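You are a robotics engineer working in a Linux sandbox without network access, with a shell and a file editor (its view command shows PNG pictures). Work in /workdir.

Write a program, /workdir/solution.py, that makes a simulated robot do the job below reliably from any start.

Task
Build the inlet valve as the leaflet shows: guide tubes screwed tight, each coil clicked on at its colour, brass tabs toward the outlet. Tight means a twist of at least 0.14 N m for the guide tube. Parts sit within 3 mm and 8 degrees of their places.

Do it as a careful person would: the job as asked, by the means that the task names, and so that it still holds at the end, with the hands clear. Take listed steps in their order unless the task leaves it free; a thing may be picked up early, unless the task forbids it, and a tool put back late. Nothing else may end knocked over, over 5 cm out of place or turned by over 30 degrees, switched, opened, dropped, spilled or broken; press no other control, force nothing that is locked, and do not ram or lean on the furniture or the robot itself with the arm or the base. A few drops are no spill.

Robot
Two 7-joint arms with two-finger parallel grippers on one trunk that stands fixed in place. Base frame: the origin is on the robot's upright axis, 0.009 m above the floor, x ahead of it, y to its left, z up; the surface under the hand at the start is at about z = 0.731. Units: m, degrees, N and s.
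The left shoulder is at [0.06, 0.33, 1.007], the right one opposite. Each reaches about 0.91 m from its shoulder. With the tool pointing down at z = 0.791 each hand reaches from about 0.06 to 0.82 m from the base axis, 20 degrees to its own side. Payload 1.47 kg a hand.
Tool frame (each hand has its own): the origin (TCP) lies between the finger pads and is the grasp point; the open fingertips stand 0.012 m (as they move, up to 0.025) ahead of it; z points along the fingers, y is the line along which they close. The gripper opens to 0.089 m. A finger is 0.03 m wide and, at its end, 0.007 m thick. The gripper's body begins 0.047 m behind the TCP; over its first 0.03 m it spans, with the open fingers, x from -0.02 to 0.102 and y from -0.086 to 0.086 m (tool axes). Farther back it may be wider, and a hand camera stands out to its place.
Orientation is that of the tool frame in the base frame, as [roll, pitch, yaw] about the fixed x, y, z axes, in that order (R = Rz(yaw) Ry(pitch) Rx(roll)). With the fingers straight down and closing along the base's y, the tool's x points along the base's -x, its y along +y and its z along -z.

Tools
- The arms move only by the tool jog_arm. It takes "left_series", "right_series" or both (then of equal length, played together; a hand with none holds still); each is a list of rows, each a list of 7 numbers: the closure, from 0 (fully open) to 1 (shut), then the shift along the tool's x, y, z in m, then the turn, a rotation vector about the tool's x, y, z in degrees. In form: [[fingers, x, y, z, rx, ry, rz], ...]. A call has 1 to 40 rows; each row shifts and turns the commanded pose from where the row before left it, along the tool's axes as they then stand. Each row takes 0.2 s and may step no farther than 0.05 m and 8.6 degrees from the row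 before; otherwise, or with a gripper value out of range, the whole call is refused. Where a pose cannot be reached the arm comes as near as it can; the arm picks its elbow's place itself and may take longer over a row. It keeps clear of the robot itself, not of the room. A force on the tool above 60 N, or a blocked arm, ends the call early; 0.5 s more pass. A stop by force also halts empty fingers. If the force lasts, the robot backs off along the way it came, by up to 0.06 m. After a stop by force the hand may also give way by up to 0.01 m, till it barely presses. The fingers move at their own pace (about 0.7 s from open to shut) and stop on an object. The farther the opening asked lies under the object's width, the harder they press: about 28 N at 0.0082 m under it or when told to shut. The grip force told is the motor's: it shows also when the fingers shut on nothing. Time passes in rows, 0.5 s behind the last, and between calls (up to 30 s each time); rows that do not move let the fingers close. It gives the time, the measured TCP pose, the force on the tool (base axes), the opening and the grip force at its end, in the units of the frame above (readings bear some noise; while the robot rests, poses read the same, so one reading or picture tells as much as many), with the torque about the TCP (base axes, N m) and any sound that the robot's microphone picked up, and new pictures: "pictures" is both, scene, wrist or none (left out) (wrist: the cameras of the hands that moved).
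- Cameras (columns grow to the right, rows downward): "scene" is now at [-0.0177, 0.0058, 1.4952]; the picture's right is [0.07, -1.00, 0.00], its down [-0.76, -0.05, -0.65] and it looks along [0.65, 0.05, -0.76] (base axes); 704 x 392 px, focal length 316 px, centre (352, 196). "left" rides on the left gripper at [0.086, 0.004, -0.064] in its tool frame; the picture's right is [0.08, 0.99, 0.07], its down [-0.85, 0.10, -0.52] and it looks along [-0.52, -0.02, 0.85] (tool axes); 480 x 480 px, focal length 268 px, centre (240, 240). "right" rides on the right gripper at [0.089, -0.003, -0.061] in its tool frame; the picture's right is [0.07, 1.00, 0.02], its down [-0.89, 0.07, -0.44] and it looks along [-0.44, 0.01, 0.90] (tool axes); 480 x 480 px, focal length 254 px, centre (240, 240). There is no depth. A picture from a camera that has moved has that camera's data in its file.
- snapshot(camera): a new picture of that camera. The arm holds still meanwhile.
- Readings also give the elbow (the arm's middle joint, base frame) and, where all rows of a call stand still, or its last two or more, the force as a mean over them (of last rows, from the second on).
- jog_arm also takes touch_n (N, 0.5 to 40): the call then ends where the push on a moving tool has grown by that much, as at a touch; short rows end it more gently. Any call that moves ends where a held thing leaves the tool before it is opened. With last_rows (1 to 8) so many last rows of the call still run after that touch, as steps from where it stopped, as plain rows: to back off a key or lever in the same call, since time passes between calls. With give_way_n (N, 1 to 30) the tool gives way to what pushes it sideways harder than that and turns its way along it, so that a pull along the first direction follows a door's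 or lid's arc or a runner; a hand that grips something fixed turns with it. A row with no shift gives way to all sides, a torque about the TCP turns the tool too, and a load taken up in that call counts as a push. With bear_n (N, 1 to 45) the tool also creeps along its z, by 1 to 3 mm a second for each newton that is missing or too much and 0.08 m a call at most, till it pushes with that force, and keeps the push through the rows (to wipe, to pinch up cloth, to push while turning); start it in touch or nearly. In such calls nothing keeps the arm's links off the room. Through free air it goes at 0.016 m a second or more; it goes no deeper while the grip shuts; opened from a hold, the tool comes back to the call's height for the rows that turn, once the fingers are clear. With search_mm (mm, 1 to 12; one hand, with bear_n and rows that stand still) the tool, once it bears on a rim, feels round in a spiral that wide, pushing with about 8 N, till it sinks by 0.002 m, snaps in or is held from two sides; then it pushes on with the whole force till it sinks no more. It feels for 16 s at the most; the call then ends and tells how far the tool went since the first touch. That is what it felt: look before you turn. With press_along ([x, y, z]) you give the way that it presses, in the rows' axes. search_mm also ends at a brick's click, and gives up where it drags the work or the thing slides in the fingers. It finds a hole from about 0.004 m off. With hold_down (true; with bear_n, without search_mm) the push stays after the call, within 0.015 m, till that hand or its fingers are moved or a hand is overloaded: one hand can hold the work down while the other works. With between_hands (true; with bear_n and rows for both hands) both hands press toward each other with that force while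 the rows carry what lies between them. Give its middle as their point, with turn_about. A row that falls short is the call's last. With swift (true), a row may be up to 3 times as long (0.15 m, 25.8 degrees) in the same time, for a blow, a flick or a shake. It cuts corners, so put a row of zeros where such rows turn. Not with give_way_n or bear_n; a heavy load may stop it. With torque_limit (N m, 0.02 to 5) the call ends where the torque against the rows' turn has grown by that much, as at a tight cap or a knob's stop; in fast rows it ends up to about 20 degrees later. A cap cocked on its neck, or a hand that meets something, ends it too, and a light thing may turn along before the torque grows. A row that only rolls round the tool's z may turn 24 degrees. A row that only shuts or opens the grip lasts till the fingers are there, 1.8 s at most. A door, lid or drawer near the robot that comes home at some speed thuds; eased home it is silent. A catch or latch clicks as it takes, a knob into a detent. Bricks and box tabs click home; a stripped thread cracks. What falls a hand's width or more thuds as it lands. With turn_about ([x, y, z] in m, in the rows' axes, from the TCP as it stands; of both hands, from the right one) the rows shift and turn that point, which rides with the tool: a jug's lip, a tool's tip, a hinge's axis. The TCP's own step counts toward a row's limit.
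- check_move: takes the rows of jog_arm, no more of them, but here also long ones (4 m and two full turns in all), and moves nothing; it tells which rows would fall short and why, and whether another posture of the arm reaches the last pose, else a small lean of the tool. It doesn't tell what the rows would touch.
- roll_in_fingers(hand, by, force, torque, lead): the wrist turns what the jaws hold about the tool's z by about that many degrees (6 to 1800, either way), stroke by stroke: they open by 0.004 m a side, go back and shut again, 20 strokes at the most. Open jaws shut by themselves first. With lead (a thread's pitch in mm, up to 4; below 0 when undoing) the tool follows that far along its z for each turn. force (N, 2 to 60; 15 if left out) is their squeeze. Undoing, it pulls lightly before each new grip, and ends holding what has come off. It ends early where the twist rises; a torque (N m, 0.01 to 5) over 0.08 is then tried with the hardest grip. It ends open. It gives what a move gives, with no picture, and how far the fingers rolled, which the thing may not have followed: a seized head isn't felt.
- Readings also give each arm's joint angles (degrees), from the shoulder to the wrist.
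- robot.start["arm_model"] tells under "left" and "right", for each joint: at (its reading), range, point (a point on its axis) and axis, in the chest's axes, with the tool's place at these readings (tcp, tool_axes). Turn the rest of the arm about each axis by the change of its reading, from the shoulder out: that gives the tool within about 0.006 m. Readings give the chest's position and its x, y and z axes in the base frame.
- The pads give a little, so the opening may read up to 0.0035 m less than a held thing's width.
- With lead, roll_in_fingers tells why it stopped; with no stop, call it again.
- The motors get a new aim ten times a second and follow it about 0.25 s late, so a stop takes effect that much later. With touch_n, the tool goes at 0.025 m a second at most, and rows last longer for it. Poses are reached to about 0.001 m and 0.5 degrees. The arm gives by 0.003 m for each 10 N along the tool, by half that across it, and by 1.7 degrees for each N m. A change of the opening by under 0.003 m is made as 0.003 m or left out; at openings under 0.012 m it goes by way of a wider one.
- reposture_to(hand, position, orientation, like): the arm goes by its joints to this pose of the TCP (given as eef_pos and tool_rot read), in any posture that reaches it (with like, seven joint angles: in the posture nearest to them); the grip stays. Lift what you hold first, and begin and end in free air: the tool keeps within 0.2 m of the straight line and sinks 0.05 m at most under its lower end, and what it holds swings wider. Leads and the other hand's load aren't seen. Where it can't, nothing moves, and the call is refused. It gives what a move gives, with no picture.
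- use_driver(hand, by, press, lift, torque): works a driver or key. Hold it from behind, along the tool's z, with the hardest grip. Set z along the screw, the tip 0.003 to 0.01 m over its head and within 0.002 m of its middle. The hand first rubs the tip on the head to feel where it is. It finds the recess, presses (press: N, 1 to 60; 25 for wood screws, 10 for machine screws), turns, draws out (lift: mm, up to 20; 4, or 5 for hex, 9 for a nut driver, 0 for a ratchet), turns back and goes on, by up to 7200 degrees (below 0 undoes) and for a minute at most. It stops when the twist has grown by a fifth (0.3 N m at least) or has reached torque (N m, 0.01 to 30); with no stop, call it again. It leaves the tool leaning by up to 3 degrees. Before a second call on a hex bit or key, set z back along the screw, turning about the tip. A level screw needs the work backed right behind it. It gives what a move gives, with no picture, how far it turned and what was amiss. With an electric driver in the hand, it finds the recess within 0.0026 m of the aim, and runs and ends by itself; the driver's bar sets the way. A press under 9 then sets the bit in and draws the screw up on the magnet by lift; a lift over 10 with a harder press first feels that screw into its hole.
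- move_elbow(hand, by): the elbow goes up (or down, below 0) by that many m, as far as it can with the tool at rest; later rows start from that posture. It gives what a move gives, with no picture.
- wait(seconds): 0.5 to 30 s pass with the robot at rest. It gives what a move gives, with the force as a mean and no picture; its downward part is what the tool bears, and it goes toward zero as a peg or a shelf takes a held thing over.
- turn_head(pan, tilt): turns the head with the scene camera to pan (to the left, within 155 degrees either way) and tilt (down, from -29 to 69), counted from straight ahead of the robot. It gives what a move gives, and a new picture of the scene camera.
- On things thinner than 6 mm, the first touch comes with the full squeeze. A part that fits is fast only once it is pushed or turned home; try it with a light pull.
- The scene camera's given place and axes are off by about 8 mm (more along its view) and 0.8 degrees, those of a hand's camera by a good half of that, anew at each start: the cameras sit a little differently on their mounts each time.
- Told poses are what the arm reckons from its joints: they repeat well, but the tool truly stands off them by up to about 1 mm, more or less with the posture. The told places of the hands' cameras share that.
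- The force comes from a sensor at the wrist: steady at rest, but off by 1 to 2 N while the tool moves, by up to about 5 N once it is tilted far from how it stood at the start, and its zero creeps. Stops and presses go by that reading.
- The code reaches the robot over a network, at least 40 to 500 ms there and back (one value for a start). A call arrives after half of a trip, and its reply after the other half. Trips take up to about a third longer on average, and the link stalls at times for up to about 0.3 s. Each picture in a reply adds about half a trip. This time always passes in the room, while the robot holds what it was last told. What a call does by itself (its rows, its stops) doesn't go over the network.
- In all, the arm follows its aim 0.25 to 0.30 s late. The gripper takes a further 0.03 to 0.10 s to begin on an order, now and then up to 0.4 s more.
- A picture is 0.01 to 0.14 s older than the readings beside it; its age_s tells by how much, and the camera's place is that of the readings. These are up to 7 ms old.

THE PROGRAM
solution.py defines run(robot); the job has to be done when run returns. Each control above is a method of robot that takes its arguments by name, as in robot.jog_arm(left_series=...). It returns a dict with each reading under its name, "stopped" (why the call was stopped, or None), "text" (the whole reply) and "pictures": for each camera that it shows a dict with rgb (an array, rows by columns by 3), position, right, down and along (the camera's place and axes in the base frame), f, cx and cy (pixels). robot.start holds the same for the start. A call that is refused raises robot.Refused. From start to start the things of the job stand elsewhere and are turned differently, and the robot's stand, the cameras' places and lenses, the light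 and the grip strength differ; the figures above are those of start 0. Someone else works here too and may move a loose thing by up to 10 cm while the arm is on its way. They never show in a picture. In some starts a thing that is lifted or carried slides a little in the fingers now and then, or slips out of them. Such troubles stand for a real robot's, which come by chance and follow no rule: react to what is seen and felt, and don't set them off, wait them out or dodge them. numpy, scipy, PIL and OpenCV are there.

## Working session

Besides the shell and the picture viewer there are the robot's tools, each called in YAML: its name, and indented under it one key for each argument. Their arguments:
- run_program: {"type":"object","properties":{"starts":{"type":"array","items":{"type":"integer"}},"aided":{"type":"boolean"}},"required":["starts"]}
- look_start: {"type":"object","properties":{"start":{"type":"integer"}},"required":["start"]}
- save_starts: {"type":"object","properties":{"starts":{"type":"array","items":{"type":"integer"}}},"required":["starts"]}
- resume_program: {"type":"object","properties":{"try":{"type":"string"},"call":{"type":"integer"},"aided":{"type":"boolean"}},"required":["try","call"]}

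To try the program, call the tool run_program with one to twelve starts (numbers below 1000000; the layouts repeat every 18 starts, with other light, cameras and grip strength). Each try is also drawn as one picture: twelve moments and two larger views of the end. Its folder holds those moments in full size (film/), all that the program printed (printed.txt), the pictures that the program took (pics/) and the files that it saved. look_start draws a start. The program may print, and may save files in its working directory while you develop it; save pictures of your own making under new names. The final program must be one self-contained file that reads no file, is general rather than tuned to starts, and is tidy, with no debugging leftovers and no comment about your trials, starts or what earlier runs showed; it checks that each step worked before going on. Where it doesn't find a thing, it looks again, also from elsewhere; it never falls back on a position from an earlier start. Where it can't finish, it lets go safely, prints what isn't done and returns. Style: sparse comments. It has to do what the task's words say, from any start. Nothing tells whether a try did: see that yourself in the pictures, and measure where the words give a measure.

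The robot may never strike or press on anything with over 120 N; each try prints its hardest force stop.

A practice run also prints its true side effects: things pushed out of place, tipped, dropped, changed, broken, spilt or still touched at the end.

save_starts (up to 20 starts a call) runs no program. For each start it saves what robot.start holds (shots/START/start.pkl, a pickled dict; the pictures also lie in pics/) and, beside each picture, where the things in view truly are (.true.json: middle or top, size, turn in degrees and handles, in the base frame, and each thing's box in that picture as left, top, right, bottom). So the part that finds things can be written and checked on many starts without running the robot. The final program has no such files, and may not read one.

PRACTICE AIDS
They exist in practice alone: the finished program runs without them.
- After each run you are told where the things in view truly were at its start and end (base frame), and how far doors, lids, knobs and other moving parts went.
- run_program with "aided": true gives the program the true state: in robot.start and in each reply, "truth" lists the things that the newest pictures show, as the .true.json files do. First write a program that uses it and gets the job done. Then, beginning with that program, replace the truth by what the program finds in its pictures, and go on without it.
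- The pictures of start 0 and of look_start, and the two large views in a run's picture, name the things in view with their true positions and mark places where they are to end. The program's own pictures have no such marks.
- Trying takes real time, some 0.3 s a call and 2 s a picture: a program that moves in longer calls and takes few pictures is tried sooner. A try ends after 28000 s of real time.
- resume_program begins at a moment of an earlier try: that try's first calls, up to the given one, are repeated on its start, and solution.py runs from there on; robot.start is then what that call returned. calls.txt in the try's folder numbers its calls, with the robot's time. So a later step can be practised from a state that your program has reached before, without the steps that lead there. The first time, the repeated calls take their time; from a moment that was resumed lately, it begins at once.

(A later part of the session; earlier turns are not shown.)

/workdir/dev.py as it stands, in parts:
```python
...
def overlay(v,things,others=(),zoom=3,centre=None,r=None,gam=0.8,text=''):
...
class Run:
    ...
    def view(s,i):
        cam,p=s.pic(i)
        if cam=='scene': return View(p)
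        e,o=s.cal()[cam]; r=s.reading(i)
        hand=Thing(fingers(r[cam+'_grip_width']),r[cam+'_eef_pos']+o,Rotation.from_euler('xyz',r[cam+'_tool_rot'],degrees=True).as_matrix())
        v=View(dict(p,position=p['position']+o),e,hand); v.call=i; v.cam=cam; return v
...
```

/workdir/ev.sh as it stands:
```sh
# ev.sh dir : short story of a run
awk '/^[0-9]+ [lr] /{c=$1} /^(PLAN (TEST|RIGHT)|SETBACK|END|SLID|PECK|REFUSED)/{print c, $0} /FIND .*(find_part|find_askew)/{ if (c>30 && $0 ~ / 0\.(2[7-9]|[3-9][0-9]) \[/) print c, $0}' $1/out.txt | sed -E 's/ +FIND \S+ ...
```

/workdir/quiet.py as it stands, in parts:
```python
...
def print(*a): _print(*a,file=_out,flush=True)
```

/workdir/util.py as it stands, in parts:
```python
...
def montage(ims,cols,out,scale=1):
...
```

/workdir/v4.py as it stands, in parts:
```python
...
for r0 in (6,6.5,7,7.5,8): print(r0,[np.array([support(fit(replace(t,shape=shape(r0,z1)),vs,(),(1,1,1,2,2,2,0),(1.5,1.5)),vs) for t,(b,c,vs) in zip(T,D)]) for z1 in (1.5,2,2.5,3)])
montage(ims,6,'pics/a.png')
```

```bash
cd /workdir && for s in 136 124; do echo == $s; bash ev.sh runs/026_start$s 120 | head -70; done
```

```text
== 136
31 red coil 0.70 [732.4 360.6 750.1] tilt 0 dT [-0.5 -0.2 0.0] -0.2 0.5s
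31 red coil 0.57 [732.3 360.6 780.2] tilt 180 dT [3.1 9.6 0.3] -90.3 0.9s
31 guide tube 0.63 [748.5 417.1 750.1] tilt 0 dT [-0.5 0.1 0.0] 0.3s
31 filter 0.60 [632.4 320.0 750.1] tilt 0 dT [0.4 -0.0 -0.0] 0.1 0.2s
31 filter 0.32 [633.4 326.3 762.9] tilt 120 dT [2.1 -4.0 -5.0] 0.7 0.8s
31 diaphragm 0.82 [660.1 438.6 750.1] tilt 0 dT [0.1 -0.4 -0.4] 0.3s
31 plunger 0.49 [639.2 392.6 750.1] tilt 0 dT [0.2 -0.4 0.1] 0.2s
31 plunger 0.27 [754.4 363.0 754.6] tilt 89 dT [113.9 -16.1 -9.2] 1.2s
31 PLAN TEST filter
44 filter 0.57 [659.1 -281.5 750.1] tilt 0 dT [0.1 -0.5 -0.0] -0.5 0.4s
44 filter 0.28 [653.6 -279.9 762.8] tilt 120 dT [4.7 -1.0 -5.1] -20.9 1.2s
54 END OK filter 0
54 PLAN TEST blue coil
66 blue coil 0.63 [720.8 -221.0 750.1] tilt 0 dT [-0.5 -0.3 0.0] 179.7 Ttilt 180 0.9s
66 blue coil 0.72 [720.9 -221.0 780.9] tilt 180 dT [-0.4 -0.3 0.9] -0.2 Ttilt 180 1.6s
69 blue coil 0.66 [720.8 -221.0 750.1] tilt 0 dT [-0.6 -0.3 0.0] 179.5 Ttilt 180 0.9s
69 blue coil 0.72 [720.9 -221.0 780.8] tilt 180 dT [-0.6 -0.3 0.9] -0.4 Ttilt 180 1.0s
69 PLAN RIGHT blue coil 180 right lean 55@0 > 35@20 depth 9 spin 0 -> 90 dT [-0.6 -0.3 0.9] -0.4 Ttilt 180
83 blue coil 0.40 [489.9 -0.8 746.3] tilt 0 dT [4.0 5.5 -8.8] -0.1 Ttilt 90 1.0s
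83 blue coil 0.66 [498.4 12.4 762.9] tilt 91 dT [0.2 -0.3 0.1] 0.0 Ttilt 90 1.7s
87 blue coil 0.40 [489.6 -0.9 746.3] tilt 0 dT [-4.4 -7.2 -8.8] -179.4 Ttilt 90 0.5s
87 blue coil 0.63 [498.2 12.3 762.8] tilt 91 dT [0.0 -0.3 0.1] 0.0 Ttilt 90 1.0s
87 PLAN RIGHT blue coil 91 right lean 55@20 > 35@19 depth 9 spin 0 -> 1 dT [0.0 -0.3 0.1] 0.0 Ttilt 90
101 blue coil 0.75 [449.2 -80.1 746.3] tilt 0 dT [-0.2 -0.2 0.2] 0.3 1.0s
101 blue coil 0.63 [449.1 -80.2 776.6] tilt 179 dT [-9.3 -12.1 0.6] 0.3 1.4s
111 END OK blue coil 2
111 PLAN TEST guide tube
123 guide tube 0.60 [755.0 -142.6 774.7] tilt 109 dT [0.3 0.1 0.7] Ttilt 109 4.5s
126 guide tube 0.57 [754.9 -142.7 774.4] tilt 109 dT [0.2 0.0 0.4] Ttilt 109 1.6s
126 PLAN RIGHT guide tube 109 right lean 55@-1 > 35@-0 depth 9 spin 0 -> 19 dT [0.2 0.0 0.4] Ttilt 109
140 guide tube 0.65 [497.0 6.9 746.3] tilt 0 dT [-0.0 -0.1 0.2] 0.6s
146 SETBACK set_down.go stopped in row 10 (right hand): the held thing left the tool
150 guide tube 0.28 [695.5 -120.2 750.1] tilt 0 dT [-0.5 3.8 -6.0] Ttilt 18 0.6s
153 guide tube 0.29 [696.5 -120.6 750.1] tilt 0 dT [0.5 3.4 -6.0] Ttilt 18 0.6s
184 END OK guide tube 2
184 PLAN TEST filter
198 guide tube 0.30 [608.3 377.8 772.3] tilt 90 dT [-112.8 -37.7 -5.6] 5.3s
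198 filter 0.61 [660.1 311.3 750.1] tilt 0 dT [0.1 0.3 -0.0] -0.8 0.4s
198 filter 0.30 [654.8 312.7 762.6] tilt 121 dT [4.8 -0.7 -5.5] -20.5 0.9s
201 guide tube 0.27 [611.7 407.2 775.5] tilt 108 dT [-110.8 -9.5 -11.3] 2.1s
230 guide tube 0.29 [696.3 -120.6 750.1] tilt 0 dT [0.3 3.4 -6.0] Ttilt 18 0.7s
247 SETBACK pick the filter is not in the fingers
252 filter 0.60 [659.4 311.0 750.1] tilt 0 dT [0.4 0.0 -0.0] -2.2 0.3s
252 filter 0.29 [664.5 309.0 762.9] tilt 119 dT [-4.4 1.3 -4.8] -24.2 0.6s
299 END OK filter 2
299 PLAN TEST diaphragm
313 diaphragm 0.45 [551.8 -7.3 758.8] tilt 109 dT [-0.5 0.6 -0.4] Ttilt 109 0.3s
330 guide tube 0.29 [696.9 -120.9 750.1] tilt 0 dT [0.9 3.1 -6.0] Ttilt 18 0.5s
353 diaphragm 0.54 [552.3 -7.6 758.8] tilt 110 dT [-0.1 0.2 -0.4] Ttilt 109 0.2s
353 PLAN RIGHT diaphragm 110 left lean 55@-28 > 35@0 depth 6 spin 0 -> 20 dT [-0.1 0.2 -0.4] Ttilt 109
359 SLID diaphragm 6.0 dT [-2.4 3.1 -1.1] Ttilt 15
367 diaphragm 0.85 [471.8 -21.0 746.3] tilt 0 dT [-0.2 -0.0 -0.2] 0.1s
416 END OK diaphragm 1
416 PLAN TEST plunger
428 plunger 0.36 [687.9 -211.5 754.6] tilt 89 dT [4.2 -2.2 -5.2] Ttilt 62 2.1s
434 guide tube 0.27 [696.9 -121.5 750.1] tilt 0 dT [0.9 2.5 -6.0] Ttilt 18 0.7s
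465 plunger 0.42 [684.3 -210.6 754.3] tilt 90 dT [0.9 -2.4 -5.7] Ttilt 62 0.5s
465 PLAN RIGHT plunger 90 right lean 0@5 > 0@0 depth 6 spin 0 -> 90 dT [0.9 -2.4 -5.7] Ttilt 62
469 SETBACK stand_up.pick the fingers met something beside the plunger
476 guide tube 0.27 [697.1 -121.0 750.1] tilt 0 dT [1.1 3.0 -6.0] Ttilt 18 0.6s
513 plunger 0.39 [685.1 -210.3 754.3] tilt 90 dT [1.8 -3.3 -5.8] Ttilt 61 0.4s
513 PLAN RIGHT plunger 90 right lean 0@6 > 0@0 depth 6 spin 0 -> 90 dT [1.8 -3.3 -5.8] Ttilt 61
516 SETBACK stand_up.pick the fingers met something beside the plunger
523 guide tube 0.30 [696.6 -121.0 750.1] tilt 0 dT [0.6 3.0 -6.0] Ttilt 18 0.6s
562 plunger 0.40 [685.7 -209.6 754.4] tilt 90 dT [0.3 -2.8 -4.7] Ttilt 63 0.6s
562 PLAN RIGHT plunger 90 right lean 0@7 > 0@0 depth 6 spin 0 -> 90 dT [0.3 -2.8 -4.7] Ttilt 63
565 SETBACK stand_up.pick the fingers met something beside the plunger
572 guide tube 0.27 [697.0 -120.9 750.1] tilt 0 dT [1.0 3.1 -6.0] Ttilt 18 0.5s
611 plunger 0.40 [687.3 -207.5 754.3] tilt 90 dT [2.2 -1.6 -4.8] Ttilt 63 0.5s
611 PLAN RIGHT plunger 90 right lean 0@11 > 0@0 depth 6 spin 0 -> 90 dT [2.2 -1.6 -4.8] Ttilt 63
== 124
32 blue coil 0.69 [694.6 426.3 750.1] tilt 0 dT [-0.0 -0.7 -0.8] -0.5 0.6s
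32 blue coil 0.57 [694.7 426.4 780.5] tilt 179 dT [10.5 0.7 -0.6] -90.6 0.9s
32 guide tube 0.53 [644.2 479.9 750.1] tilt 0 dT [0.2 -0.1 -0.7] 0.5s
32 filter 0.48 [610.8 353.4 750.1] tilt 0 dT [-0.2 -0.6 -0.9] -0.1 0.3s
32 diaphragm 0.79 [591.4 437.8 750.1] tilt 0 dT [0.4 -0.2 -1.2] 0.1s
32 plunger 0.51 [594.5 393.6 750.1] tilt 0 dT [-0.5 -0.4 -0.8] 0.4s
32 PLAN TEST filter
34 SETBACK pick the filter is not where it was
38 filter 0.62 [715.4 -100.1 750.1] tilt 0 dT [-0.6 -0.1 -0.9] -0.3 0.3s
38 filter 0.35 [709.5 -99.6 762.4] tilt 120 dT [3.9 -0.9 -6.6] 13.0 0.8s
41 SETBACK pick the fingers met something beside the filter
48 SETBACK pick the fingers met something beside the filter
55 SETBACK pick the fingers met something beside the filter
62 SETBACK pick the fingers met something beside the filter
69 SETBACK pick the fingers met something beside the filter
83 END OK filter 5
83 PLAN TEST red coil
95 red coil 0.76 [798.9 -83.1 763.5] tilt 54 dT [-0.0 -0.3 -0.9] 0.1 Ttilt 55 1.2s
98 red coil 0.78 [799.0 -83.3 763.7] tilt 54 dT [0.1 -0.5 -0.7] 0.0 Ttilt 55 0.8s
98 PLAN RIGHT red coil 54 right lean 19@-0 > 35@19 depth 9 spin 0 -> 0 dT [0.1 -0.5 -0.7] 0.0 Ttilt 55
112 red coil 0.75 [491.1 -1.0 746.3] tilt 0 dT [-0.0 0.6 -0.6] 0.0 0.5s
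112 red coil 0.65 [491.1 -1.0 777.2] tilt 180 dT [-0.0 0.6 0.1] 179.8 1.0s
122 END OK red coil 1
122 PLAN TEST guide tube
134 guide tube 0.29 [794.4 -17.5 750.1] tilt 0 dT [5.4 -0.5 -6.7] Ttilt 16 0.7s
179 END OK guide tube 0
179 PLAN TEST filter
193 filter 0.40 [608.7 369.8 760.1] tilt 90 dT [-0.4 -0.7 -0.9] 0.1 Ttilt 90 0.8s
222 guide tube 0.27 [755.9 -34.7 750.1] tilt 0 dT [6.9 0.3 -6.7] Ttilt 19 0.4s
237 filter 0.41 [608.8 369.6 759.7] tilt 90 dT [-0.4 -0.9 -1.3] 0.5 Ttilt 90 1.0s
237 SETBACK stand_up.righting no way to stand the filter up
284 filter 0.41 [608.9 370.0 759.9] tilt 89 dT [-0.2 -0.5 -1.0] 0.6 Ttilt 90 0.7s
284 SETBACK stand_up.righting no way to stand the filter up
331 filter 0.40 [608.8 369.8 759.7] tilt 89 dT [-0.3 -0.6 -1.2] -0.2 Ttilt 90 0.7s
331 SETBACK stand_up.righting no way to stand the filter up
380 filter 0.42 [608.8 369.8 759.9] tilt 88 dT [-0.3 -0.7 -0.8] 1.3 Ttilt 90 0.8s
380 SETBACK stand_up.righting no way to stand the filter up
428 filter 0.41 [608.7 369.7 759.9] tilt 90 dT [-0.5 -0.8 -1.0] 0.8 Ttilt 90 0.8s
428 SETBACK stand_up.righting no way to stand the filter up
476 filter 0.41 [608.8 369.8 759.8] tilt 89 dT [-0.3 -0.6 -1.0] 0.3 Ttilt 90 1.0s
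476 SETBACK stand_up.righting no way to stand the filter up
523 filter 0.42 [608.7 369.8 759.9] tilt 90 dT [-0.4 -0.7 -1.0] 0.4 Ttilt 90 1.4s
523 SETBACK stand_up.righting no way to stand the filter up
523 END BAD filter
```

```bash
cd /workdir && awk '/^3[2-9] |^4[0-8] /{p=1} /^49 /{p=0} p' runs/026_start124/out.txt | cut -c1-200 | head -70; ls runs/026_start124/pics | sed -n 20,45p; cat dev.py | head -70
```

```text
32 l recover.scan.look.go 170.8 [657.4 401.7 906.1] j [5 29 -15 88 8 64 98] F [0.1 -0.5 0.0] Tz 0.01 w 88.9 0.0
    FIND recover.scan.take_stock.account_for.find_tray tray 0.83 [647.3 430.1 746.3] tilt 0 s 1.011 dT [-0.7 0.1 -0.8] 0.3 8.2s
    FIND recover.scan.take_stock.account_for.find_part blue coil 0.69 [694.6 426.3 750.1] tilt 0 s 1.011 dT [-0.0 -0.7 -0.8] -0.5 0.6s
    FIND recover.scan.take_stock.account_for.find_part blue coil 0.57 [694.7 426.4 780.5] tilt 179 s 1.011 dT [10.5 0.7 -0.6] -90.6 0.9s
    FIND recover.scan.take_stock.account_for.find_part grey guide tube 0.53 [644.2 479.9 750.1] tilt 0 s 1.011 dT [0.2 -0.1 -0.7] 0.5s
    FIND recover.scan.take_stock.account_for.find_part grey guide tube 0.19 [646.7 468.5 776.0] tilt 110 s 1.011 dT [-0.1 14.8 -12.9] 5.3s
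    FIND recover.scan.take_stock.account_for.find_part green filter screen 0.48 [610.8 353.4 750.1] tilt 0 s 1.011 dT [-0.2 -0.6 -0.9] -0.1 0.3s
    FIND recover.scan.take_stock.account_for.find_part green filter screen 0.22 [616.3 359.8 763.0] tilt 119 s 1.011 dT [-1.5 -2.1 -5.8] 75.4 1.0s
    FIND recover.scan.take_stock.account_for.find_part black diaphragm 0.79 [591.4 437.8 750.1] tilt 0 s 1.011 dT [0.4 -0.2 -1.2] 0.1s
    FIND recover.scan.take_stock.account_for.find_part black diaphragm 0.13 [601.8 445.6 763.2] tilt 107 s 1.011 dT [3.6 1.8 -0.7] 0.7s
    FIT recover.scan.take_stock.account_for.find_part plunger d [0.8 -0.1 0.0] [0.0 0.0 0.0] 0.15 0.18 
    SUP recover.scan.take_stock.account_for.find_part.present plunger 0.18 [609.7 405.8 750.1] dT [14.7 11.8 -0.8]
    FIND recover.scan.take_stock.account_for.find_part plunger 0.51 [594.5 393.6 750.1] tilt 0 s 1.011 dT [-0.5 -0.4 -0.8] 0.4s
    FIND recover.scan.take_stock.account_for.find_part plunger 0.23 [600.7 364.2 754.8] tilt 89 s 1.011 dT [0.3 -16.8 -10.1] 1.2s
PLAN TEST green filter screen
33 l pick.use.park.go 195.2 [540.4 419.2 960.3] j [-3 4 -8 113 0 63 4] F [0.6 -0.5 -0.2] Tz 0.01 w 88.9 0.1
34 r pick.go 199.9 [667.1 -131.6 842.0] j [28 41 -13 81 10 60 -56] F [0.3 -0.1 0.0] Tz -0.01 w 14.8 0.1
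    FIT pick.confirm green filter screen d [-0.4 -0.3 0.0] [0.0 0.0 1.0] 0.02 0.03 
    SUP pick.confirm green filter screen 0.03 [665.5 -131.6 750.1] dT [-50.5 -31.6 -0.9] -0.6
SETBACK pick the green filter screen is not where it was
35 r recover.back_off 201.2 [667.3 -132.5 867.0] j [28 39 -13 79 10 63 -56] F [0.5 0.2 -0.3] Tz -0.02 w 14.8 0.0
36 r recover.scan.look.go 205.1 [680.6 -159.3 907.0] j [18 38 -4 74 3 68 -104] F [0.2 0.1 -0.1] Tz 0.0 w 88.4 0.0
37 r recover.scan.look.go 209.7 [638.6 -141.6 907.0] j [35 31 -22 87 12 64 -8] F [0.2 -0.3 -0.1] Tz -0.01 w 88.4 0.1
38 r recover.scan.look.go 214.5 [662.7 -103.0 906.6] j [46 44 -39 73 27 72 89] F [-0.2 0.3 0.4] Tz -0.02 w 88.4 0.0
    FIT recover.scan.take_stock.confirm tray d [0.1 0.2 0.0] [0.0 0.0 0.2] 0.78 0.80 
    SUP recover.scan.take_stock.confirm tray 0.80 [721.7 -68.1 746.3] dT [-0.3 -0.1 -0.8] -0.0
    FIT recover.scan.take_stock.confirm red coil d [-0.1 0.2 0.0] [0.0 0.0 0.3] 0.70 0.71 
    SUP recover.scan.take_stock.confirm red coil 0.71 [766.9 -94.9 750.1] dT [-0.5 -0.2 -0.8] 0.4
    FIT recover.scan.take_stock.confirm grey guide tube d [0.2 0.1 0.0] [0.0 0.0 -0.0] 0.67 0.69 
    SUP recover.scan.take_stock.confirm grey guide tube 0.69 [756.1 -36.0 750.1] dT [0.1 0.0 -0.7]
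    FIT recover.scan.take_stock.confirm black diaphragm d [-0.1 0.5 0.0] [0.0 0.0 -0.1] 0.69 0.73 
    SUP recover.scan.take_stock.confirm black diaphragm 0.73 [666.0 14.4 750.1] dT [0.0 0.4 -1.2]
    FIT recover.scan.take_stock.confirm plunger d [0.0 0.1 0.0] [0.0 0.0 -0.0] 0.51 0.52 
    SUP recover.scan.take_stock.confirm plunger 0.52 [690.5 -52.1 750.1] dT [-0.5 -0.1 -0.8]
    FIND recover.scan.take_stock.account_for.find_part green filter screen 0.62 [715.4 -100.1 750.1] tilt 0 s 1.011 dT [-0.6 -0.1 -0.9] -0.3 0.3s
    FIND recover.scan.take_stock.account_for.find_part green filter screen 0.35 [709.5 -99.6 762.4] tilt 120 s 1.011 dT [3.9 -0.9 -6.6] 13.0 0.8s
39 r pick.go 222.8 [715.1 -100.6 843.4] j [24 55 -10 55 9 71 -54] F [-0.1 0.3 -0.1] Tz 0.01 w 15.1 0.1
    FIT pick.confirm green filter screen d [0.2 -0.7 0.0] [0.0 0.0 0.4] 0.48 0.58 
    SUP pick.confirm green filter screen 0.58 [715.6 -100.8 750.1] dT [-0.4 -0.8 -0.9] 0.1
40 r pick.go 224.7 [715.7 -101.5 828.2] j [24 56 -10 56 8 69 -54] F [0.3 0.0 -0.2] Tz 0.0 w 15.1 0.2
41 r pick.feel 227.6 [715.6 -101.8 794.6] j [24 58 -9 57 8 65 -54] F [-0.1 0.3 -0.2] Tz 0.0 w 15.1 0.0 stopped in row 11 (right hand): FORCE as
SETBACK pick the fingers met something beside the green filter screen
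42 r recover.back_off 229.4 [715.3 -101.8 867.1] j [24 54 -9 52 8 74 -54] F [-0.1 0.1 -0.4] Tz -0.01 w 15.1 0.1
43 r recover.scan.look.go 233.3 [721.9 -131.2 907.5] j [17 47 -0 58 1 71 -103] F [-0.3 -0.1 0.0] Tz -0.01 w 88.9 0.0
44 r recover.scan.look.go 237.9 [686.8 -112.0 907.7] j [30 44 -18 66 13 72 -7] F [-0.3 0.3 0.1] Tz -0.02 w 88.9 0.1
45 r recover.scan.look.go 242.6 [702.2 -74.9 907.9] j [39 52 -34 58 28 75 91] F [-0.1 0.0 -0.2] Tz -0.01 w 88.4 0.1
    FIT recover.scan.take_stock.confirm tray d [-0.0 -0.2 0.0] [0.0 0.0 -0.1] 0.79 0.80 
    SUP recover.scan.take_stock.confirm tray 0.80 [721.7 -68.3 746.3] dT [-0.3 -0.3 -0.8] -0.1
    FIT recover.scan.take_stock.confirm red coil d [-0.1 -0.1 0.0] [0.0 0.0 -0.1] 0.67 0.67 
    SUP recover.scan.take_stock.confirm red coil 0.67 [766.9 -95.1 750.1] dT [-0.6 -0.3 -0.8] 0.4
    FIT recover.scan.take_stock.confirm grey guide tube d [-0.1 -0.2 0.0] [0.0 0.0 0.2] 0.65 0.67 
    SUP recover.scan.take_stock.confirm grey guide tube 0.67 [756.0 -36.1 750.1] dT [-0.0 -0.1 -0.7]
    FIT recover.scan.take_stock.confirm black diaphragm d [0.1 -0.4 0.0] [0.0 0.0 -0.0] 0.72 0.75 
    SUP recover.scan.take_stock.confirm black diaphragm 0.75 [666.1 14.0 750.1] dT [0.1 -0.0 -1.2]
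    FIT recover.scan.take_stock.confirm plunger d [-0.1 -0.3 0.0] [0.0 0.0 0.0] 0.54 0.56 
    SUP recover.scan.take_stock.confirm plunger 0.56 [690.4 -52.4 750.1] dT [-0.6 -0.4 -0.8]
    FIT recover.scan.take_stock.confirm green filter screen d [-0.3 0.5 0.0] [0.0 0.0 1.8] 0.51 0.59 
    SUP recover.scan.take_stock.confirm green filter screen 0.59 [715.3 -100.3 750.1] dT [-0.7 -0.3 -0.9] 1.9
46 r pick.go 249.9 [715.1 -100.7 843.7] j [23 54 -8 56 7 70 -56] F [-0.3 -0.4 0.2] Tz -0.01 w 15.1 0.0
    FIT pick.confirm green filter screen d [-0.0 -0.3 0.0] [0.0 0.0 -2.4] 0.55 0.61 
    SUP pick.confirm green filter screen 0.61 [715.3 -100.6 750.1] dT [-0.7 -0.6 -0.9] -0.5
47 r pick.go 251.8 [715.0 -100.5 828.7] j [24 55 -8 57 8 68 -54] F [0.4 0.4 0.3] Tz -0.01 w 15.1 0.0
48 r pick.feel 255.0 [715.1 -100.7 790.1] j [24 58 -8 59 8 63 -54] F [-0.3 -0.3 0.4] Tz -0.01 w 15.1 0.0 stopped in row 12 (right hand): FORCE as
SETBACK pick the fingers met something beside the green filter screen
014_left.png
016_left.json
016_left.png
019_left.json
019_left.png
024_right.json
024_right.png
025_right.json
025_right.png
027_right.json
027_right.png
030_right.json
030_right.png
032_right.json
032_right.png
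035_right.json
035_right.png
037_right.json
037_right.png
039_right.json
039_right.png
040_right.json
040_right.png
044_left.json
044_left.png
045_left.json
import sys,pickle,glob,os,json,time
for f in sorted(glob.glob('/workdir/src/*.py')): exec(compile(open(f).read(),f,'exec'))
from util import montage, load, crop
def overlay(v,things,others=(),zoom=3,centre=None,r=None,gam=0.8,text=''):
    im=(255*(v.rgb/255.)**gam).astype(np.uint8)
    if centre is None: o=np.zeros(2); size=(im.shape[1]*zoom,im.shape[0]*zoom)
    else: o=v.project(np.array(centre))-r; size=(2*r*zoom,2*r*zoom)
    M=np.array([[zoom,0,zoom*(0.5-o[0])-0.5],[0,zoom,zoom*(0.5-o[1])-0.5]])
    im=cv2.warpAffine(im,M,(int(size[0]),int(size[1])),flags=cv2.INTER_CUBIC)
    for t in things:
        P,n=v.outline(t,[x for x in others if x is not t])
        for u in (v.project(t.world(P))-o)*zoom:
            cv2.circle(im,(int(u[0]*16-8),int(u[1]*16-8)),10,(255,0,255),-1,cv2.LINE_AA,4)
    if v.hand: im=im[::-1,::-1].copy()
    cv2.putText(im,text,(3,14),0,0.45,(255,255,0),1,cv2.LINE_AA)
    return im
np.set_printoptions(precision=2,suppress=True,linewidth=200)
SHAPES={s.name:s for s in (VALVE,TRAY,LEAFLET,*STEPS)}
class Run:
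    def __init__(s,n,st='*'):
        s.dir=glob.glob(f'/workdir/runs/{int(n):03d}_start{st}')[0] if not isinstance(n,str) else n; L=pickle.load(open(s.dir+'/log.pkl','rb')); s.calls,s.events=L['calls'],L['events']; s.extra=L
        s.files={}
        for cam in ('scene','left','right'):
            F=sorted(glob.glob(s.dir+f'/pics/*_{cam}.png'),key=lambda f:int(os.path.basename(f).split('_')[0]))
            I=[i for i,(n,k,r) in enumerate(s.calls) if not isinstance(r,str) and cam in (r.get('pictures') or {})]
            for i,f in zip(I[::-1],F[::-1]): s.files[i,cam]=f
    def pic(s,i):
        cam=list(s.calls[i][2]['pictures'])[0]
        return cam,dict(s.calls[i][2]['pictures'][cam],rgb=cv2.imread(s.files[i,cam])[:,:,::-1].copy())
    def reading(s,i):
        while 'left_eef_pos' not in s.calls[i][2]: i-=1
        return s.calls[i][2]
    def cal(s):
        if 'cal' in s.extra: return s.extra['cal']
        l=[l for l in open(s.dir+'/out.txt') if l.startswith('CAL')][0]
        a=[np.array(x.split(']')[0].split(),float) for x in l.split('[')[1:4]]
        return dict(left=(a[0],a[2]*MM),right=(a[1],-a[2]*MM))
    def view(s,i):
        cam,p=s.pic(i)
        if cam=='scene': return View(p)
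        e,o=s.cal()[cam]; r=s.reading(i)
        hand=Thing(fingers(r[cam+'_grip_width']),r[cam+'_eef_pos']+o,Rotation.from_euler('xyz',r[cam+'_tool_rot'],degrees=True).as_matrix())
        v=View(dict(p,position=p['position']+o),e,hand); v.call=i; v.cam=cam; return v
    def ev(s,i): return [(k,w,unpack(t),q) for k,w,t,q,V in s.events if any(v[0]==i for v in V)]
def unpack(t): return t and Thing(SHAPES[t[0]],*t[1:])
```

```bash
cd /workdir && cat > x1.py <<'E'
from dev import *
R=Run(26,124)
ims=[]
for i in (37,39,41,48):
    try: ims.append(overlay(R.view(i),[],zoom=1,text=str(i)))
    except Exception as e: print(i,e)
montage(ims,4,'pics/a.png')
for i in (39,40,41,42): print(R.calls[i][2]['text'][:300].replace('\n',' | '))
for t in R.calls[38][2]['truth']: print({k:t[k] for k in ('name','centre','yaw','tilt')})
E
rm -f pics/a.png; python3 x1.py | cut -c1-320; awk '/^(55|62|69|7[0-9]|8[0-3]) /' runs/026_start124/out.txt | cut -c1-170
```

```text
t: 222.8 | left_eef_pos: [0.5404, 0.4192, 0.9603] | left_tool_rot: [-179.8, 0.3, 15.2] | left_contact_force: [0.3, -0.6, -0.5] | left_mean force: [0.25, -0.54, -0.45] | left_torque: [0.09, 0.04, 0.01] | left_grip_width: 0.0889 | left_grasp_force: 0.1 | left_joint angles: [-2.6, 4.2, -8.1, 113.1, 0.4, 63.0, 4.4] | lef
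t: 224.7 | left_eef_pos: [0.5404, 0.4192, 0.9603] | left_tool_rot: [-179.8, 0.3, 15.2] | left_contact_force: [0.2, -0.5, -0.3] | left_mean force: [0.25, -0.56, -0.41] | left_torque: [0.07, 0.03, 0.01] | left_grip_width: 0.0889 | left_grasp_force: 0.1 | left_joint angles: [-2.6, 4.2, -8.1, 113.1, 0.4, 63.0, 4.4] | lef
t: 227.6 | left_eef_pos: [0.5404, 0.4192, 0.9603] | left_tool_rot: [-179.8, 0.3, 15.2] | left_contact_force: [0.4, -0.5, -0.5] | left_torque: [0.07, 0.05, 0.01] | left_grip_width: 0.0889 | left_grasp_force: 0.0 | left_joint angles: [-2.6, 4.2, -8.1, 113.1, 0.4, 63.0, 4.4] | left_elbow: [0.1328, 0.3408, 1.2949] | righ
t: 229.4 | left_eef_pos: [0.5404, 0.4192, 0.9603] | left_tool_rot: [-179.8, 0.3, 15.2] | left_contact_force: [0.4, -0.7, -0.7] | left_torque: [0.1, 0.06, 0.01] | left_grip_width: 0.0889 | left_grasp_force: 0.0 | left_joint angles: [-2.6, 4.2, -8.1, 113.1, 0.4, 63.0, 4.4] | left_elbow: [0.1328, 0.3408, 1.2949] | right
{'name': 'inlet valve body', 'centre': [0.67, 0.185, 0.771], 'yaw': -52.0, 'tilt': 0}
{'name': 'diaphragm', 'centre': [0.591, 0.438, 0.761], 'yaw': 75.0, 'tilt': 0}
{'name': 'plunger', 'centre': [0.595, 0.394, 0.765], 'yaw': 56.0, 'tilt': 0}
{'name': 'filter screen', 'centre': [0.611, 0.354, 0.763], 'yaw': -116.0, 'tilt': 0}
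{'name': 'diaphragm', 'centre': [0.666, 0.014, 0.761], 'yaw': -155.0, 'tilt': 0}
{'name': 'plunger', 'centre': [0.691, -0.052, 0.765], 'yaw': 71.0, 'tilt': 0}
{'name': 'filter screen', 'centre': [0.716, -0.1, 0.763], 'yaw': 70.0, 'tilt': 0}
{'name': 'guide tube', 'centre': [0.644, 0.48, 0.779], 'yaw': -3.0, 'tilt': 0}
{'name': 'red coil', 'centre': [0.76, -0.096, 0.766], 'yaw': 99.0, 'tilt': 0}
{'name': 'guide tube', 'centre': [0.756, -0.036, 0.779], 'yaw': -48.0, 'tilt': 0}
{'name': 'blue coil', 'centre': [0.69, 0.421, 0.766], 'yaw': 143.0, 'tilt': 0}
{'name': 'beige parts tray', 'centre': [0.722, -0.068, 0.754], 'yaw': -89.0, 'tilt': 0}
{'name': 'white parts tray', 'centre': [0.648, 0.43, 0.754], 'yaw': -58.0, 'tilt': 0}
{'name': 'valve leaflet', 'centre': [0.972, 0.216, 0.872], 'yaw': -82.0, 'tilt': 0}
55 r pick.feel 282.5 [715.5 -101.2 790.4] j [23 58 -7 58 7 64 -53] F [-0.6 -0.1 0.3] Tz -0.01 w 15.1 0.1 stopped in row 12 (right hand): FORCE as
62 r pick.feel 309.9 [715.2 -101.2 789.9] j [23 58 -7 58 7 64 -54] F [-0.5 0.1 0.5] Tz -0.01 w 14.8 0.1 stopped in row 12 (right hand): FORCE as
69 r pick.feel 337.1 [716.2 -101.2 797.3] j [22 58 -6 57 6 66 -54] F [0.1 0.4 1.0] Tz -0.01 w 15.6 0.0 stopped in row 11 (right hand): FORCE as
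70 r recover.back_off 338.9 [715.6 -101.7 865.5] j [22 55 -6 52 5 74 -53] F [0.3 0.4 -0.5] Tz -0.01 w 15.6 0.1
71 r recover.scan.look.go 342.8 [722.0 -130.9 906.1] j [15 48 2 58 -2 72 -102] F [-0.3 0.2 0.0] Tz -0.02 w 88.9 0.1
72 r recover.scan.look.go 347.4 [686.7 -111.5 905.3] j [28 44 -15 65 11 72 -5] F [-0.1 0.2 0.1] Tz -0.01 w 88.9 0.1
73 r recover.scan.look.go 352.0 [702.1 -74.7 905.8] j [37 50 -29 58 23 73 93] F [-0.1 0.2 -0.1] Tz -0.01 w 88.9 0.1
74 r pick.go 359.2 [714.9 -100.5 841.5] j [22 55 -4 55 3 70 -54] F [-0.1 -0.1 0.0] Tz -0.01 w 14.3 0.0
75 r pick.go 361.0 [715.0 -101.0 826.6] j [22 56 -4 57 3 68 -52] F [0.0 0.4 0.1] Tz -0.01 w 14.3 0.0
76 r pick.feel 364.5 [715.0 -100.9 786.0] j [23 58 -6 58 6 64 -53] F [-0.8 0.5 0.6] Tz 0.0 w 14.3 0.0
77 r pick 366.3 [715.0 -100.9 786.0] j [23 58 -6 58 6 64 -53] F [-0.1 0.3 -0.1] Tz -0.01 w 3.9 25.8
78 r pick 368.0 [715.2 -101.1 826.3] j [23 56 -6 56 5 68 -52] F [-0.1 0.2 -0.2] Tz 0.0 w 3.9 25.3
79 r set_down.go 370.5 [665.1 -131.7 825.0] j [23 41 -6 82 5 57 -53] F [0.2 0.0 0.0] Tz -0.01 w 3.9 25.5
80 r set_down.feel 373.1 [665.5 -131.4 789.8] j [22 44 -6 83 5 53 -53] F [-0.3 0.3 -0.1] Tz -0.01 w 3.9 25.9
81 r set_down.feel 375.4 [665.7 -131.4 785.9] j [22 45 -6 83 5 53 -53] F [0.1 0.5 0.5] Tz -0.01 w 3.9 26.3 stopped in row 8 (right hand): FORCE as 
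82 r set_down.let_go 376.7 [665.8 -131.3 786.0] j [22 44 -6 83 5 53 -53] F [0.0 0.4 0.3] Tz -0.01 w 14.8 0.0
83 r set_down.let_go.go 379.4 [665.1 -131.5 845.9] j [22 40 -6 81 4 60 -52] F [0.0 -0.2 -0.2] Tz -0.01 w 14.8 0.1
```

View /workdir/pics/a.png

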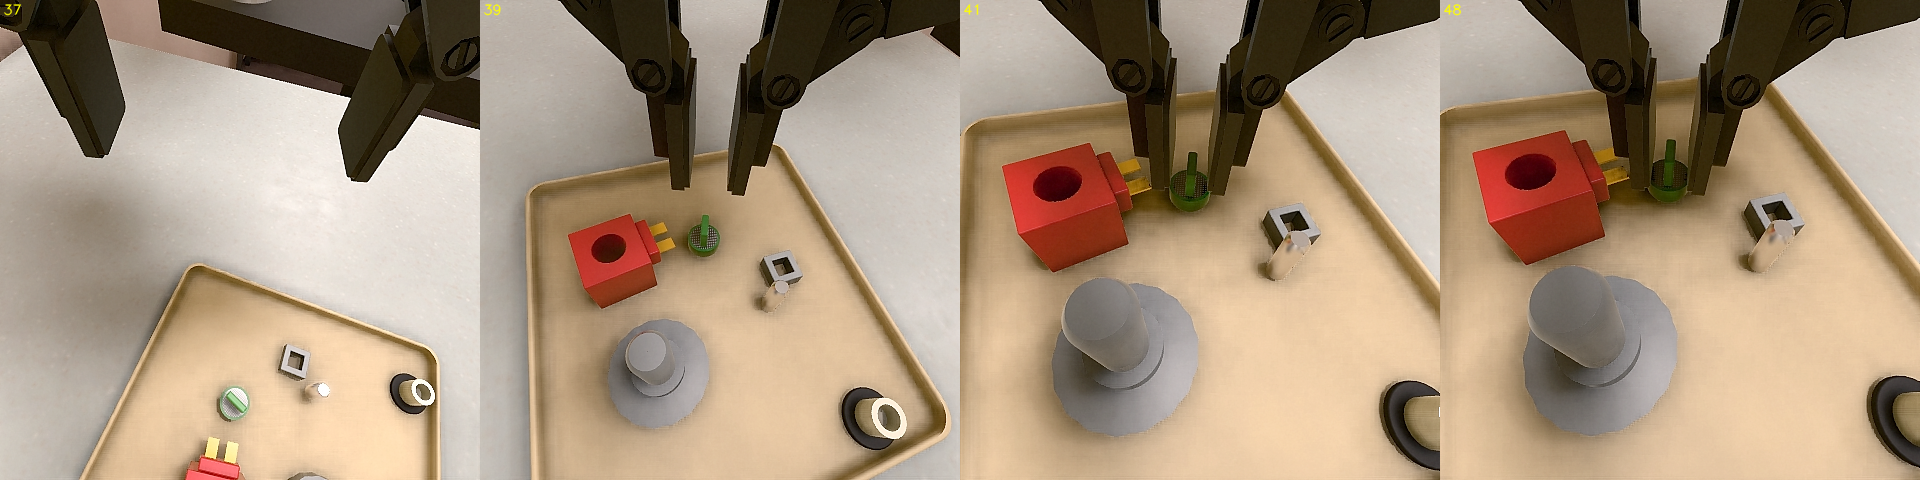

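```bash
cd /workdir && for s in 133 138; do echo == $s; bash ev.sh runs/026_start$s 110 | sed -n '/TEST guide tube/,$p' | head -32; done; cat > x1.py <<'E'
from dev import *
ims=[]
for st,i,c in ((124,236,(0.6087,0.3698,0.755)),(124,133,(0.794,-0.0175,0.76)),(136,149,(0.6955,-0.12,0.76)),(136,464,(0.684,-0.21,0.755))):
    R=Run(26,st)
    for j in (i,i+1):
        ims.append(overlay(R.view(j),[],zoom=2,centre=c,r=90,text=f'{st} {j}'))
montage(ims,4,'pics/a.png')
E
rm -f pics/a.png; python3 x1.py | cut -c1-320
```

```text
== 133
110 PLAN TEST guide tube
123 guide tube 0.51 [657.0 -321.3 759.5] tilt 109 dT [-0.5 -0.5 -0.5] Ttilt 109 5.2s
126 guide tube 0.49 [656.9 -321.1 759.3] tilt 109 dT [-0.5 -0.4 -0.7] Ttilt 109 2.0s
126 PLAN RIGHT guide tube 109 right lean 55@-0 > 35@-0 depth 9 spin 0 -> 19 dT [-0.5 -0.4 -0.7] Ttilt 109
140 guide tube 0.50 [492.7 3.9 731.2] tilt 0 dT [-0.3 -0.1 -0.9] 0.5s
152 END OK guide tube 1
152 PLAN TEST filter
165 filter 0.58 [606.1 102.7 735.0] tilt 0 dT [-0.9 -0.3 -1.1] 0.6 0.4s
175 END OK filter 0
175 PLAN TEST diaphragm
188 diaphragm 0.52 [563.9 36.0 743.7] tilt 109 dT [-0.1 -0.5 -0.3] Ttilt 108 0.5s
191 diaphragm 0.43 [564.1 36.1 743.9] tilt 109 dT [0.1 -0.4 -0.3] Ttilt 108 0.5s
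191 PLAN RIGHT diaphragm 109 right lean 0@35 > 0@81 depth 6 spin 0 -> 109 dT [0.1 -0.4 -0.3] Ttilt 108
205 diaphragm 0.43 [494.4 -9.5 743.8] tilt 110 dT [-0.6 -0.4 -0.5] Ttilt 108 0.6s
208 diaphragm 0.43 [494.3 -9.6 743.9] tilt 110 dT [-0.8 -0.5 -0.3] Ttilt 108 0.3s
208 PLAN RIGHT diaphragm 110 left lean 55@-26 > 35@0 depth 6 spin 0 -> 20 dT [-0.8 -0.5 -0.3] Ttilt 108
224 diaphragm 0.85 [410.6 -1.1 731.2] tilt 0 dT [-0.4 -0.1 -0.3] 0.1s
235 END OK diaphragm 2
235 PLAN TEST plunger
251 plunger 0.36 [554.3 -376.9 739.4] tilt 90 dT [-0.7 -4.6 -0.6] Ttilt 90 1.4s
261 plunger 0.30 [554.7 -377.4 739.7] tilt 89 dT [-0.3 -3.1 -0.1] Ttilt 90 1.4s
276 plunger 0.31 [554.9 -375.3 739.1] tilt 91 dT [-0.1 -2.6 -1.2] Ttilt 90 1.2s
287 plunger 0.28 [549.9 -374.7 739.5] tilt 90 dT [-5.0 -0.0 -0.4] Ttilt 90 1.9s
292 plunger 0.33 [555.5 -374.4 739.5] tilt 91 dT [0.5 -1.6 -0.7] Ttilt 90 1.2s
308 plunger 0.35 [554.9 -374.9 739.5] tilt 91 dT [-0.1 -1.5 -0.8] Ttilt 90 1.3s
319 plunger 0.27 [550.0 -378.1 739.6] tilt 90 dT [-4.9 -3.4 -0.4] Ttilt 90 1.3s
324 plunger 0.30 [554.9 -374.1 739.4] tilt 90 dT [0.1 1.4 -0.6] Ttilt 90 1.9s
328 plunger 0.34 [554.2 -377.1 739.3] tilt 90 dT [-0.8 -4.6 -0.7] Ttilt 90 1.6s
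335 plunger 0.27 [553.5 -379.9 739.6] tilt 89 dT [-1.5 -6.1 -0.2] Ttilt 90 1.6s
341 plunger 0.29 [554.8 -374.2 739.5] tilt 90 dT [-0.0 1.3 -0.5] Ttilt 90 1.2s
345 plunger 0.36 [554.1 -377.1 739.4] tilt 90 dT [-0.9 -4.8 -0.6] Ttilt 90 1.5s
349 END BAD plunger
== 138
68 PLAN TEST guide tube
82 guide tube 0.58 [671.2 -235.9 764.5] tilt 109 dT [-0.5 0.4 -0.3] Ttilt 109 4.2s
85 guide tube 0.57 [671.2 -235.9 764.3] tilt 109 dT [-0.6 0.4 -0.6] Ttilt 109 1.4s
85 PLAN RIGHT guide tube 109 right lean 19@-4 > 19@-63 depth 6 spin 15 -> 109 dT [-0.6 0.4 -0.6] Ttilt 109
88 SETBACK stand_up.pick the fingers met something beside the guide tube
95 guide tube 0.56 [671.2 -236.1 764.3] tilt 109 dT [-0.5 0.2 -0.5] Ttilt 109 1.7s
95 PLAN RIGHT guide tube 109 right lean 19@-4 > 19@-63 depth 6 spin 15 -> 109 dT [-0.5 0.2 -0.5] Ttilt 109
98 SETBACK stand_up.pick the fingers met something beside the guide tube
105 guide tube 0.55 [671.2 -235.8 764.5] tilt 109 dT [-0.5 0.3 -0.4] Ttilt 109 0.9s
105 PLAN RIGHT guide tube 109 right lean 16@-5 > 16@-62 depth 9 spin 15 -> 109 dT [-0.5 0.3 -0.4] Ttilt 109
108 SETBACK stand_up.pick the fingers met something beside the guide tube
115 guide tube 0.56 [671.3 -235.9 764.3] tilt 109 dT [-0.4 0.4 -0.6] Ttilt 109 0.9s
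115 PLAN RIGHT guide tube 109 right lean 16@-5 > 16@-62 depth 9 spin 15 -> 109 dT [-0.4 0.4 -0.6] Ttilt 109
118 SETBACK stand_up.pick the fingers met something beside the guide tube
125 guide tube 0.56 [671.2 -235.8 764.5] tilt 109 dT [-0.4 0.4 -0.4] Ttilt 109 1.4s
125 PLAN RIGHT guide tube 109 right lean 16@-5 > 16@-62 depth 9 spin 15 -> 109 dT [-0.4 0.4 -0.4] Ttilt 109
128 SETBACK stand_up.pick the fingers met something beside the guide tube
135 guide tube 0.56 [671.1 -236.0 764.1] tilt 109 dT [-0.5 0.2 -0.8] Ttilt 109 1.0s
135 PLAN RIGHT guide tube 109 right lean 16@-5 > 16@-62 depth 9 spin 15 -> 109 dT [-0.5 0.2 -0.8] Ttilt 109
138 SETBACK stand_up.pick the fingers met something beside the guide tube
145 guide tube 0.55 [671.3 -236.0 764.2] tilt 109 dT [-0.4 0.2 -0.7] Ttilt 109 1.3s
145 PLAN RIGHT guide tube 109 right lean 16@-5 > 16@-62 depth 9 spin 15 -> 109 dT [-0.4 0.2 -0.7] Ttilt 109
148 SETBACK stand_up.pick the fingers met something beside the guide tube
148 END BAD guide tube
```

View /workdir/pics/a.png

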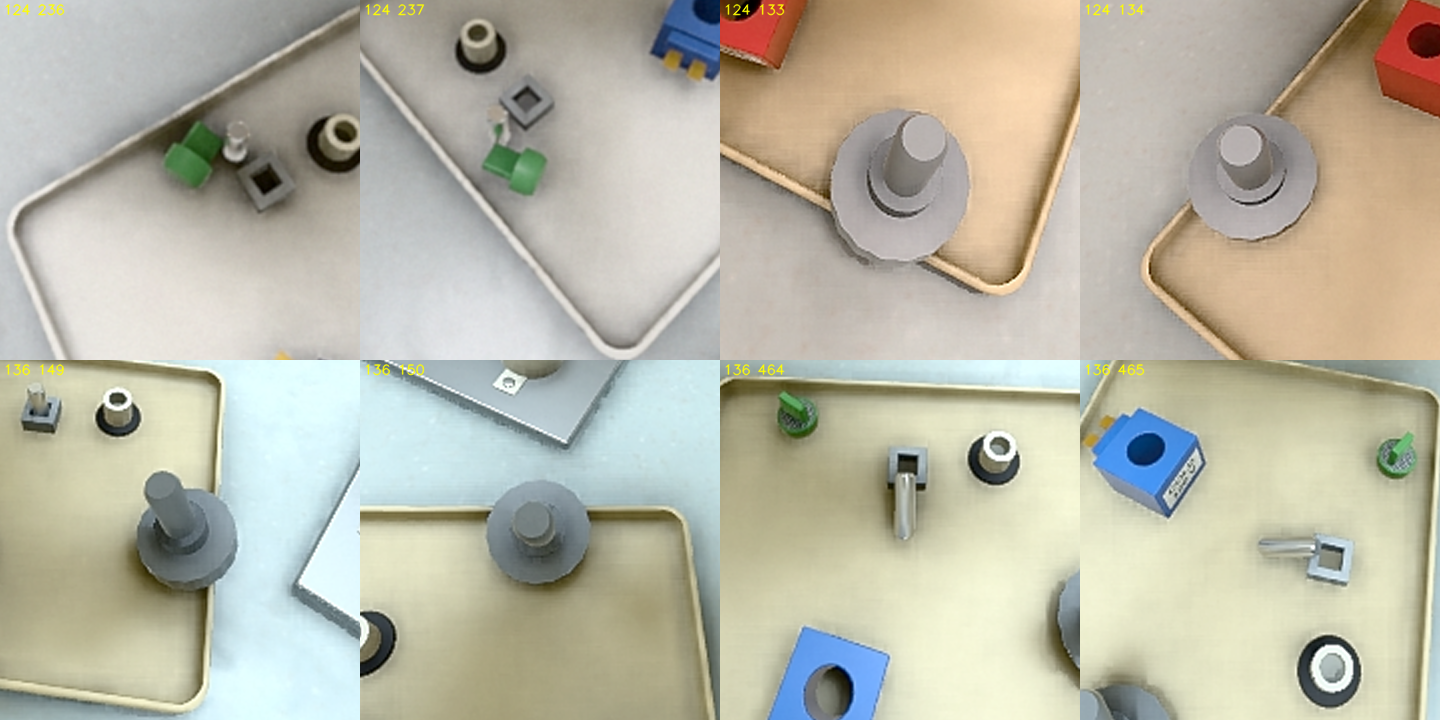

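```bash
cd /workdir && awk '/^85 /{p=1} /^90 /{p=0} p' runs/026_start138/out.txt | grep -v "FIT\|SUP" | cut -c1-180; cat v3.py | head -50; cat > x1.py <<'E'
from dev import *
ims=[]
R=Run(26,138)
for j in (84,86,88,108):
    ims.append(overlay(R.view(j),[],zoom=1,text=f'{j}'))
montage(ims,4,'pics/a.png')
E
rm -f pics/a.png; python3 x1.py | cut -c1-320
```

```text
85 r stand_up.scan.look.go 359.2 [655.2 -268.1 897.1] j [-1 29 8 90 -5 62 -100] F [0.3 0.2 0.0] Tz -0.01 w 88.4 0.1
    FIND stand_up.scan.take_stock.account_for.find_part grey guide tube 0.16 [660.0 -234.8 740.4] tilt 0 s 0.982 dT [14.0 5.2 11.8] Ttilt 109 0.5s
    FIND stand_up.scan.take_stock.account_for.find_part grey guide tube 0.57 [671.2 -235.9 764.3] tilt 109 s 0.982 dT [-0.6 0.4 -0.6] Ttilt 109 1.4s
PLAN RIGHT grey guide tube 109 right lean 19@-4 > 19@-63 depth 6 spin 15 -> 109 dT [-0.6 0.4 -0.6] Ttilt 109
86 r stand_up.pick.go 368.6 [621.9 -237.9 831.6] j [30 24 -17 114 -16 34 22] F [0.3 0.3 0.1] Tz -0.04 w 25.2 0.1
87 r stand_up.pick.go 370.4 [622.5 -237.6 809.3] j [30 27 -17 114 -16 32 23] F [0.4 0.5 0.3] Tz -0.03 w 25.2 0.1
88 r stand_up.pick.feel 373.4 [622.2 -237.7 772.0] j [29 32 -17 114 -17 27 25] F [-0.4 -0.6 1.6] Tz -0.01 w 25.2 0.0 stopped in row 12 (right hand): FORCE as
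SETBACK stand_up.pick the fingers met something beside the grey guide tube
89 r recover.back_off 375.3 [622.4 -237.4 856.6] j [30 22 -17 113 -16 38 22] F [0.1 0.3 0.1] Tz -0.03 w 25.2 0.0
from dev import *
def bench_at(r,call):
    loose=[]; valve=None
    for k,w,t,q,V in r.events:
        if V[-1][0]>call: break
        t=unpack(t)
        if t and t.shape is VALVE and k=='sup' and q>.35: valve=t
        if t and k=='find' and 'take_stock' in w and q>.35 and t.shape is not VALVE: loose.append(t)
    b=Bench(valve); b.hot_side=-1; b.loose=loose; return b
if __name__=='__main__':
  ims=[]
  for st,calls in ((138,(38,39,40)),(141,(66,67,68))):
    r=Run(24,st); b=bench_at(r,calls[0]); b.loose=[t for t in b.loose if t.shape is not FILTER]; b.spilt=True
    vs=[r.view(i) for i in calls]; c=np.mean([v.hand.pos for v in vs],0)
    for sh,col in ((FILTER,'green'),(PLUNGER,''),(TUBE,'grey'),(COIL,'red'),(DIAPHRAGM,'black')):
        t0=time.time(); t,q=b.find_part(Thing(sh,np.zeros(3),size=b.valve.size,colour=col),vs,c,0.14)
        print(st,sh.name,round(q,2),t and (t.middle*1000,t.tilt),round(time.time()-t0,1))
        if sh is FILTER:
            for v in vs: ims+= [overlay(v,[],zoom=4,centre=t.middle,r=26),overlay(v,[t],zoom=4,centre=t.middle,r=26)]
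  montage(ims,6,'pics/a.png')
```

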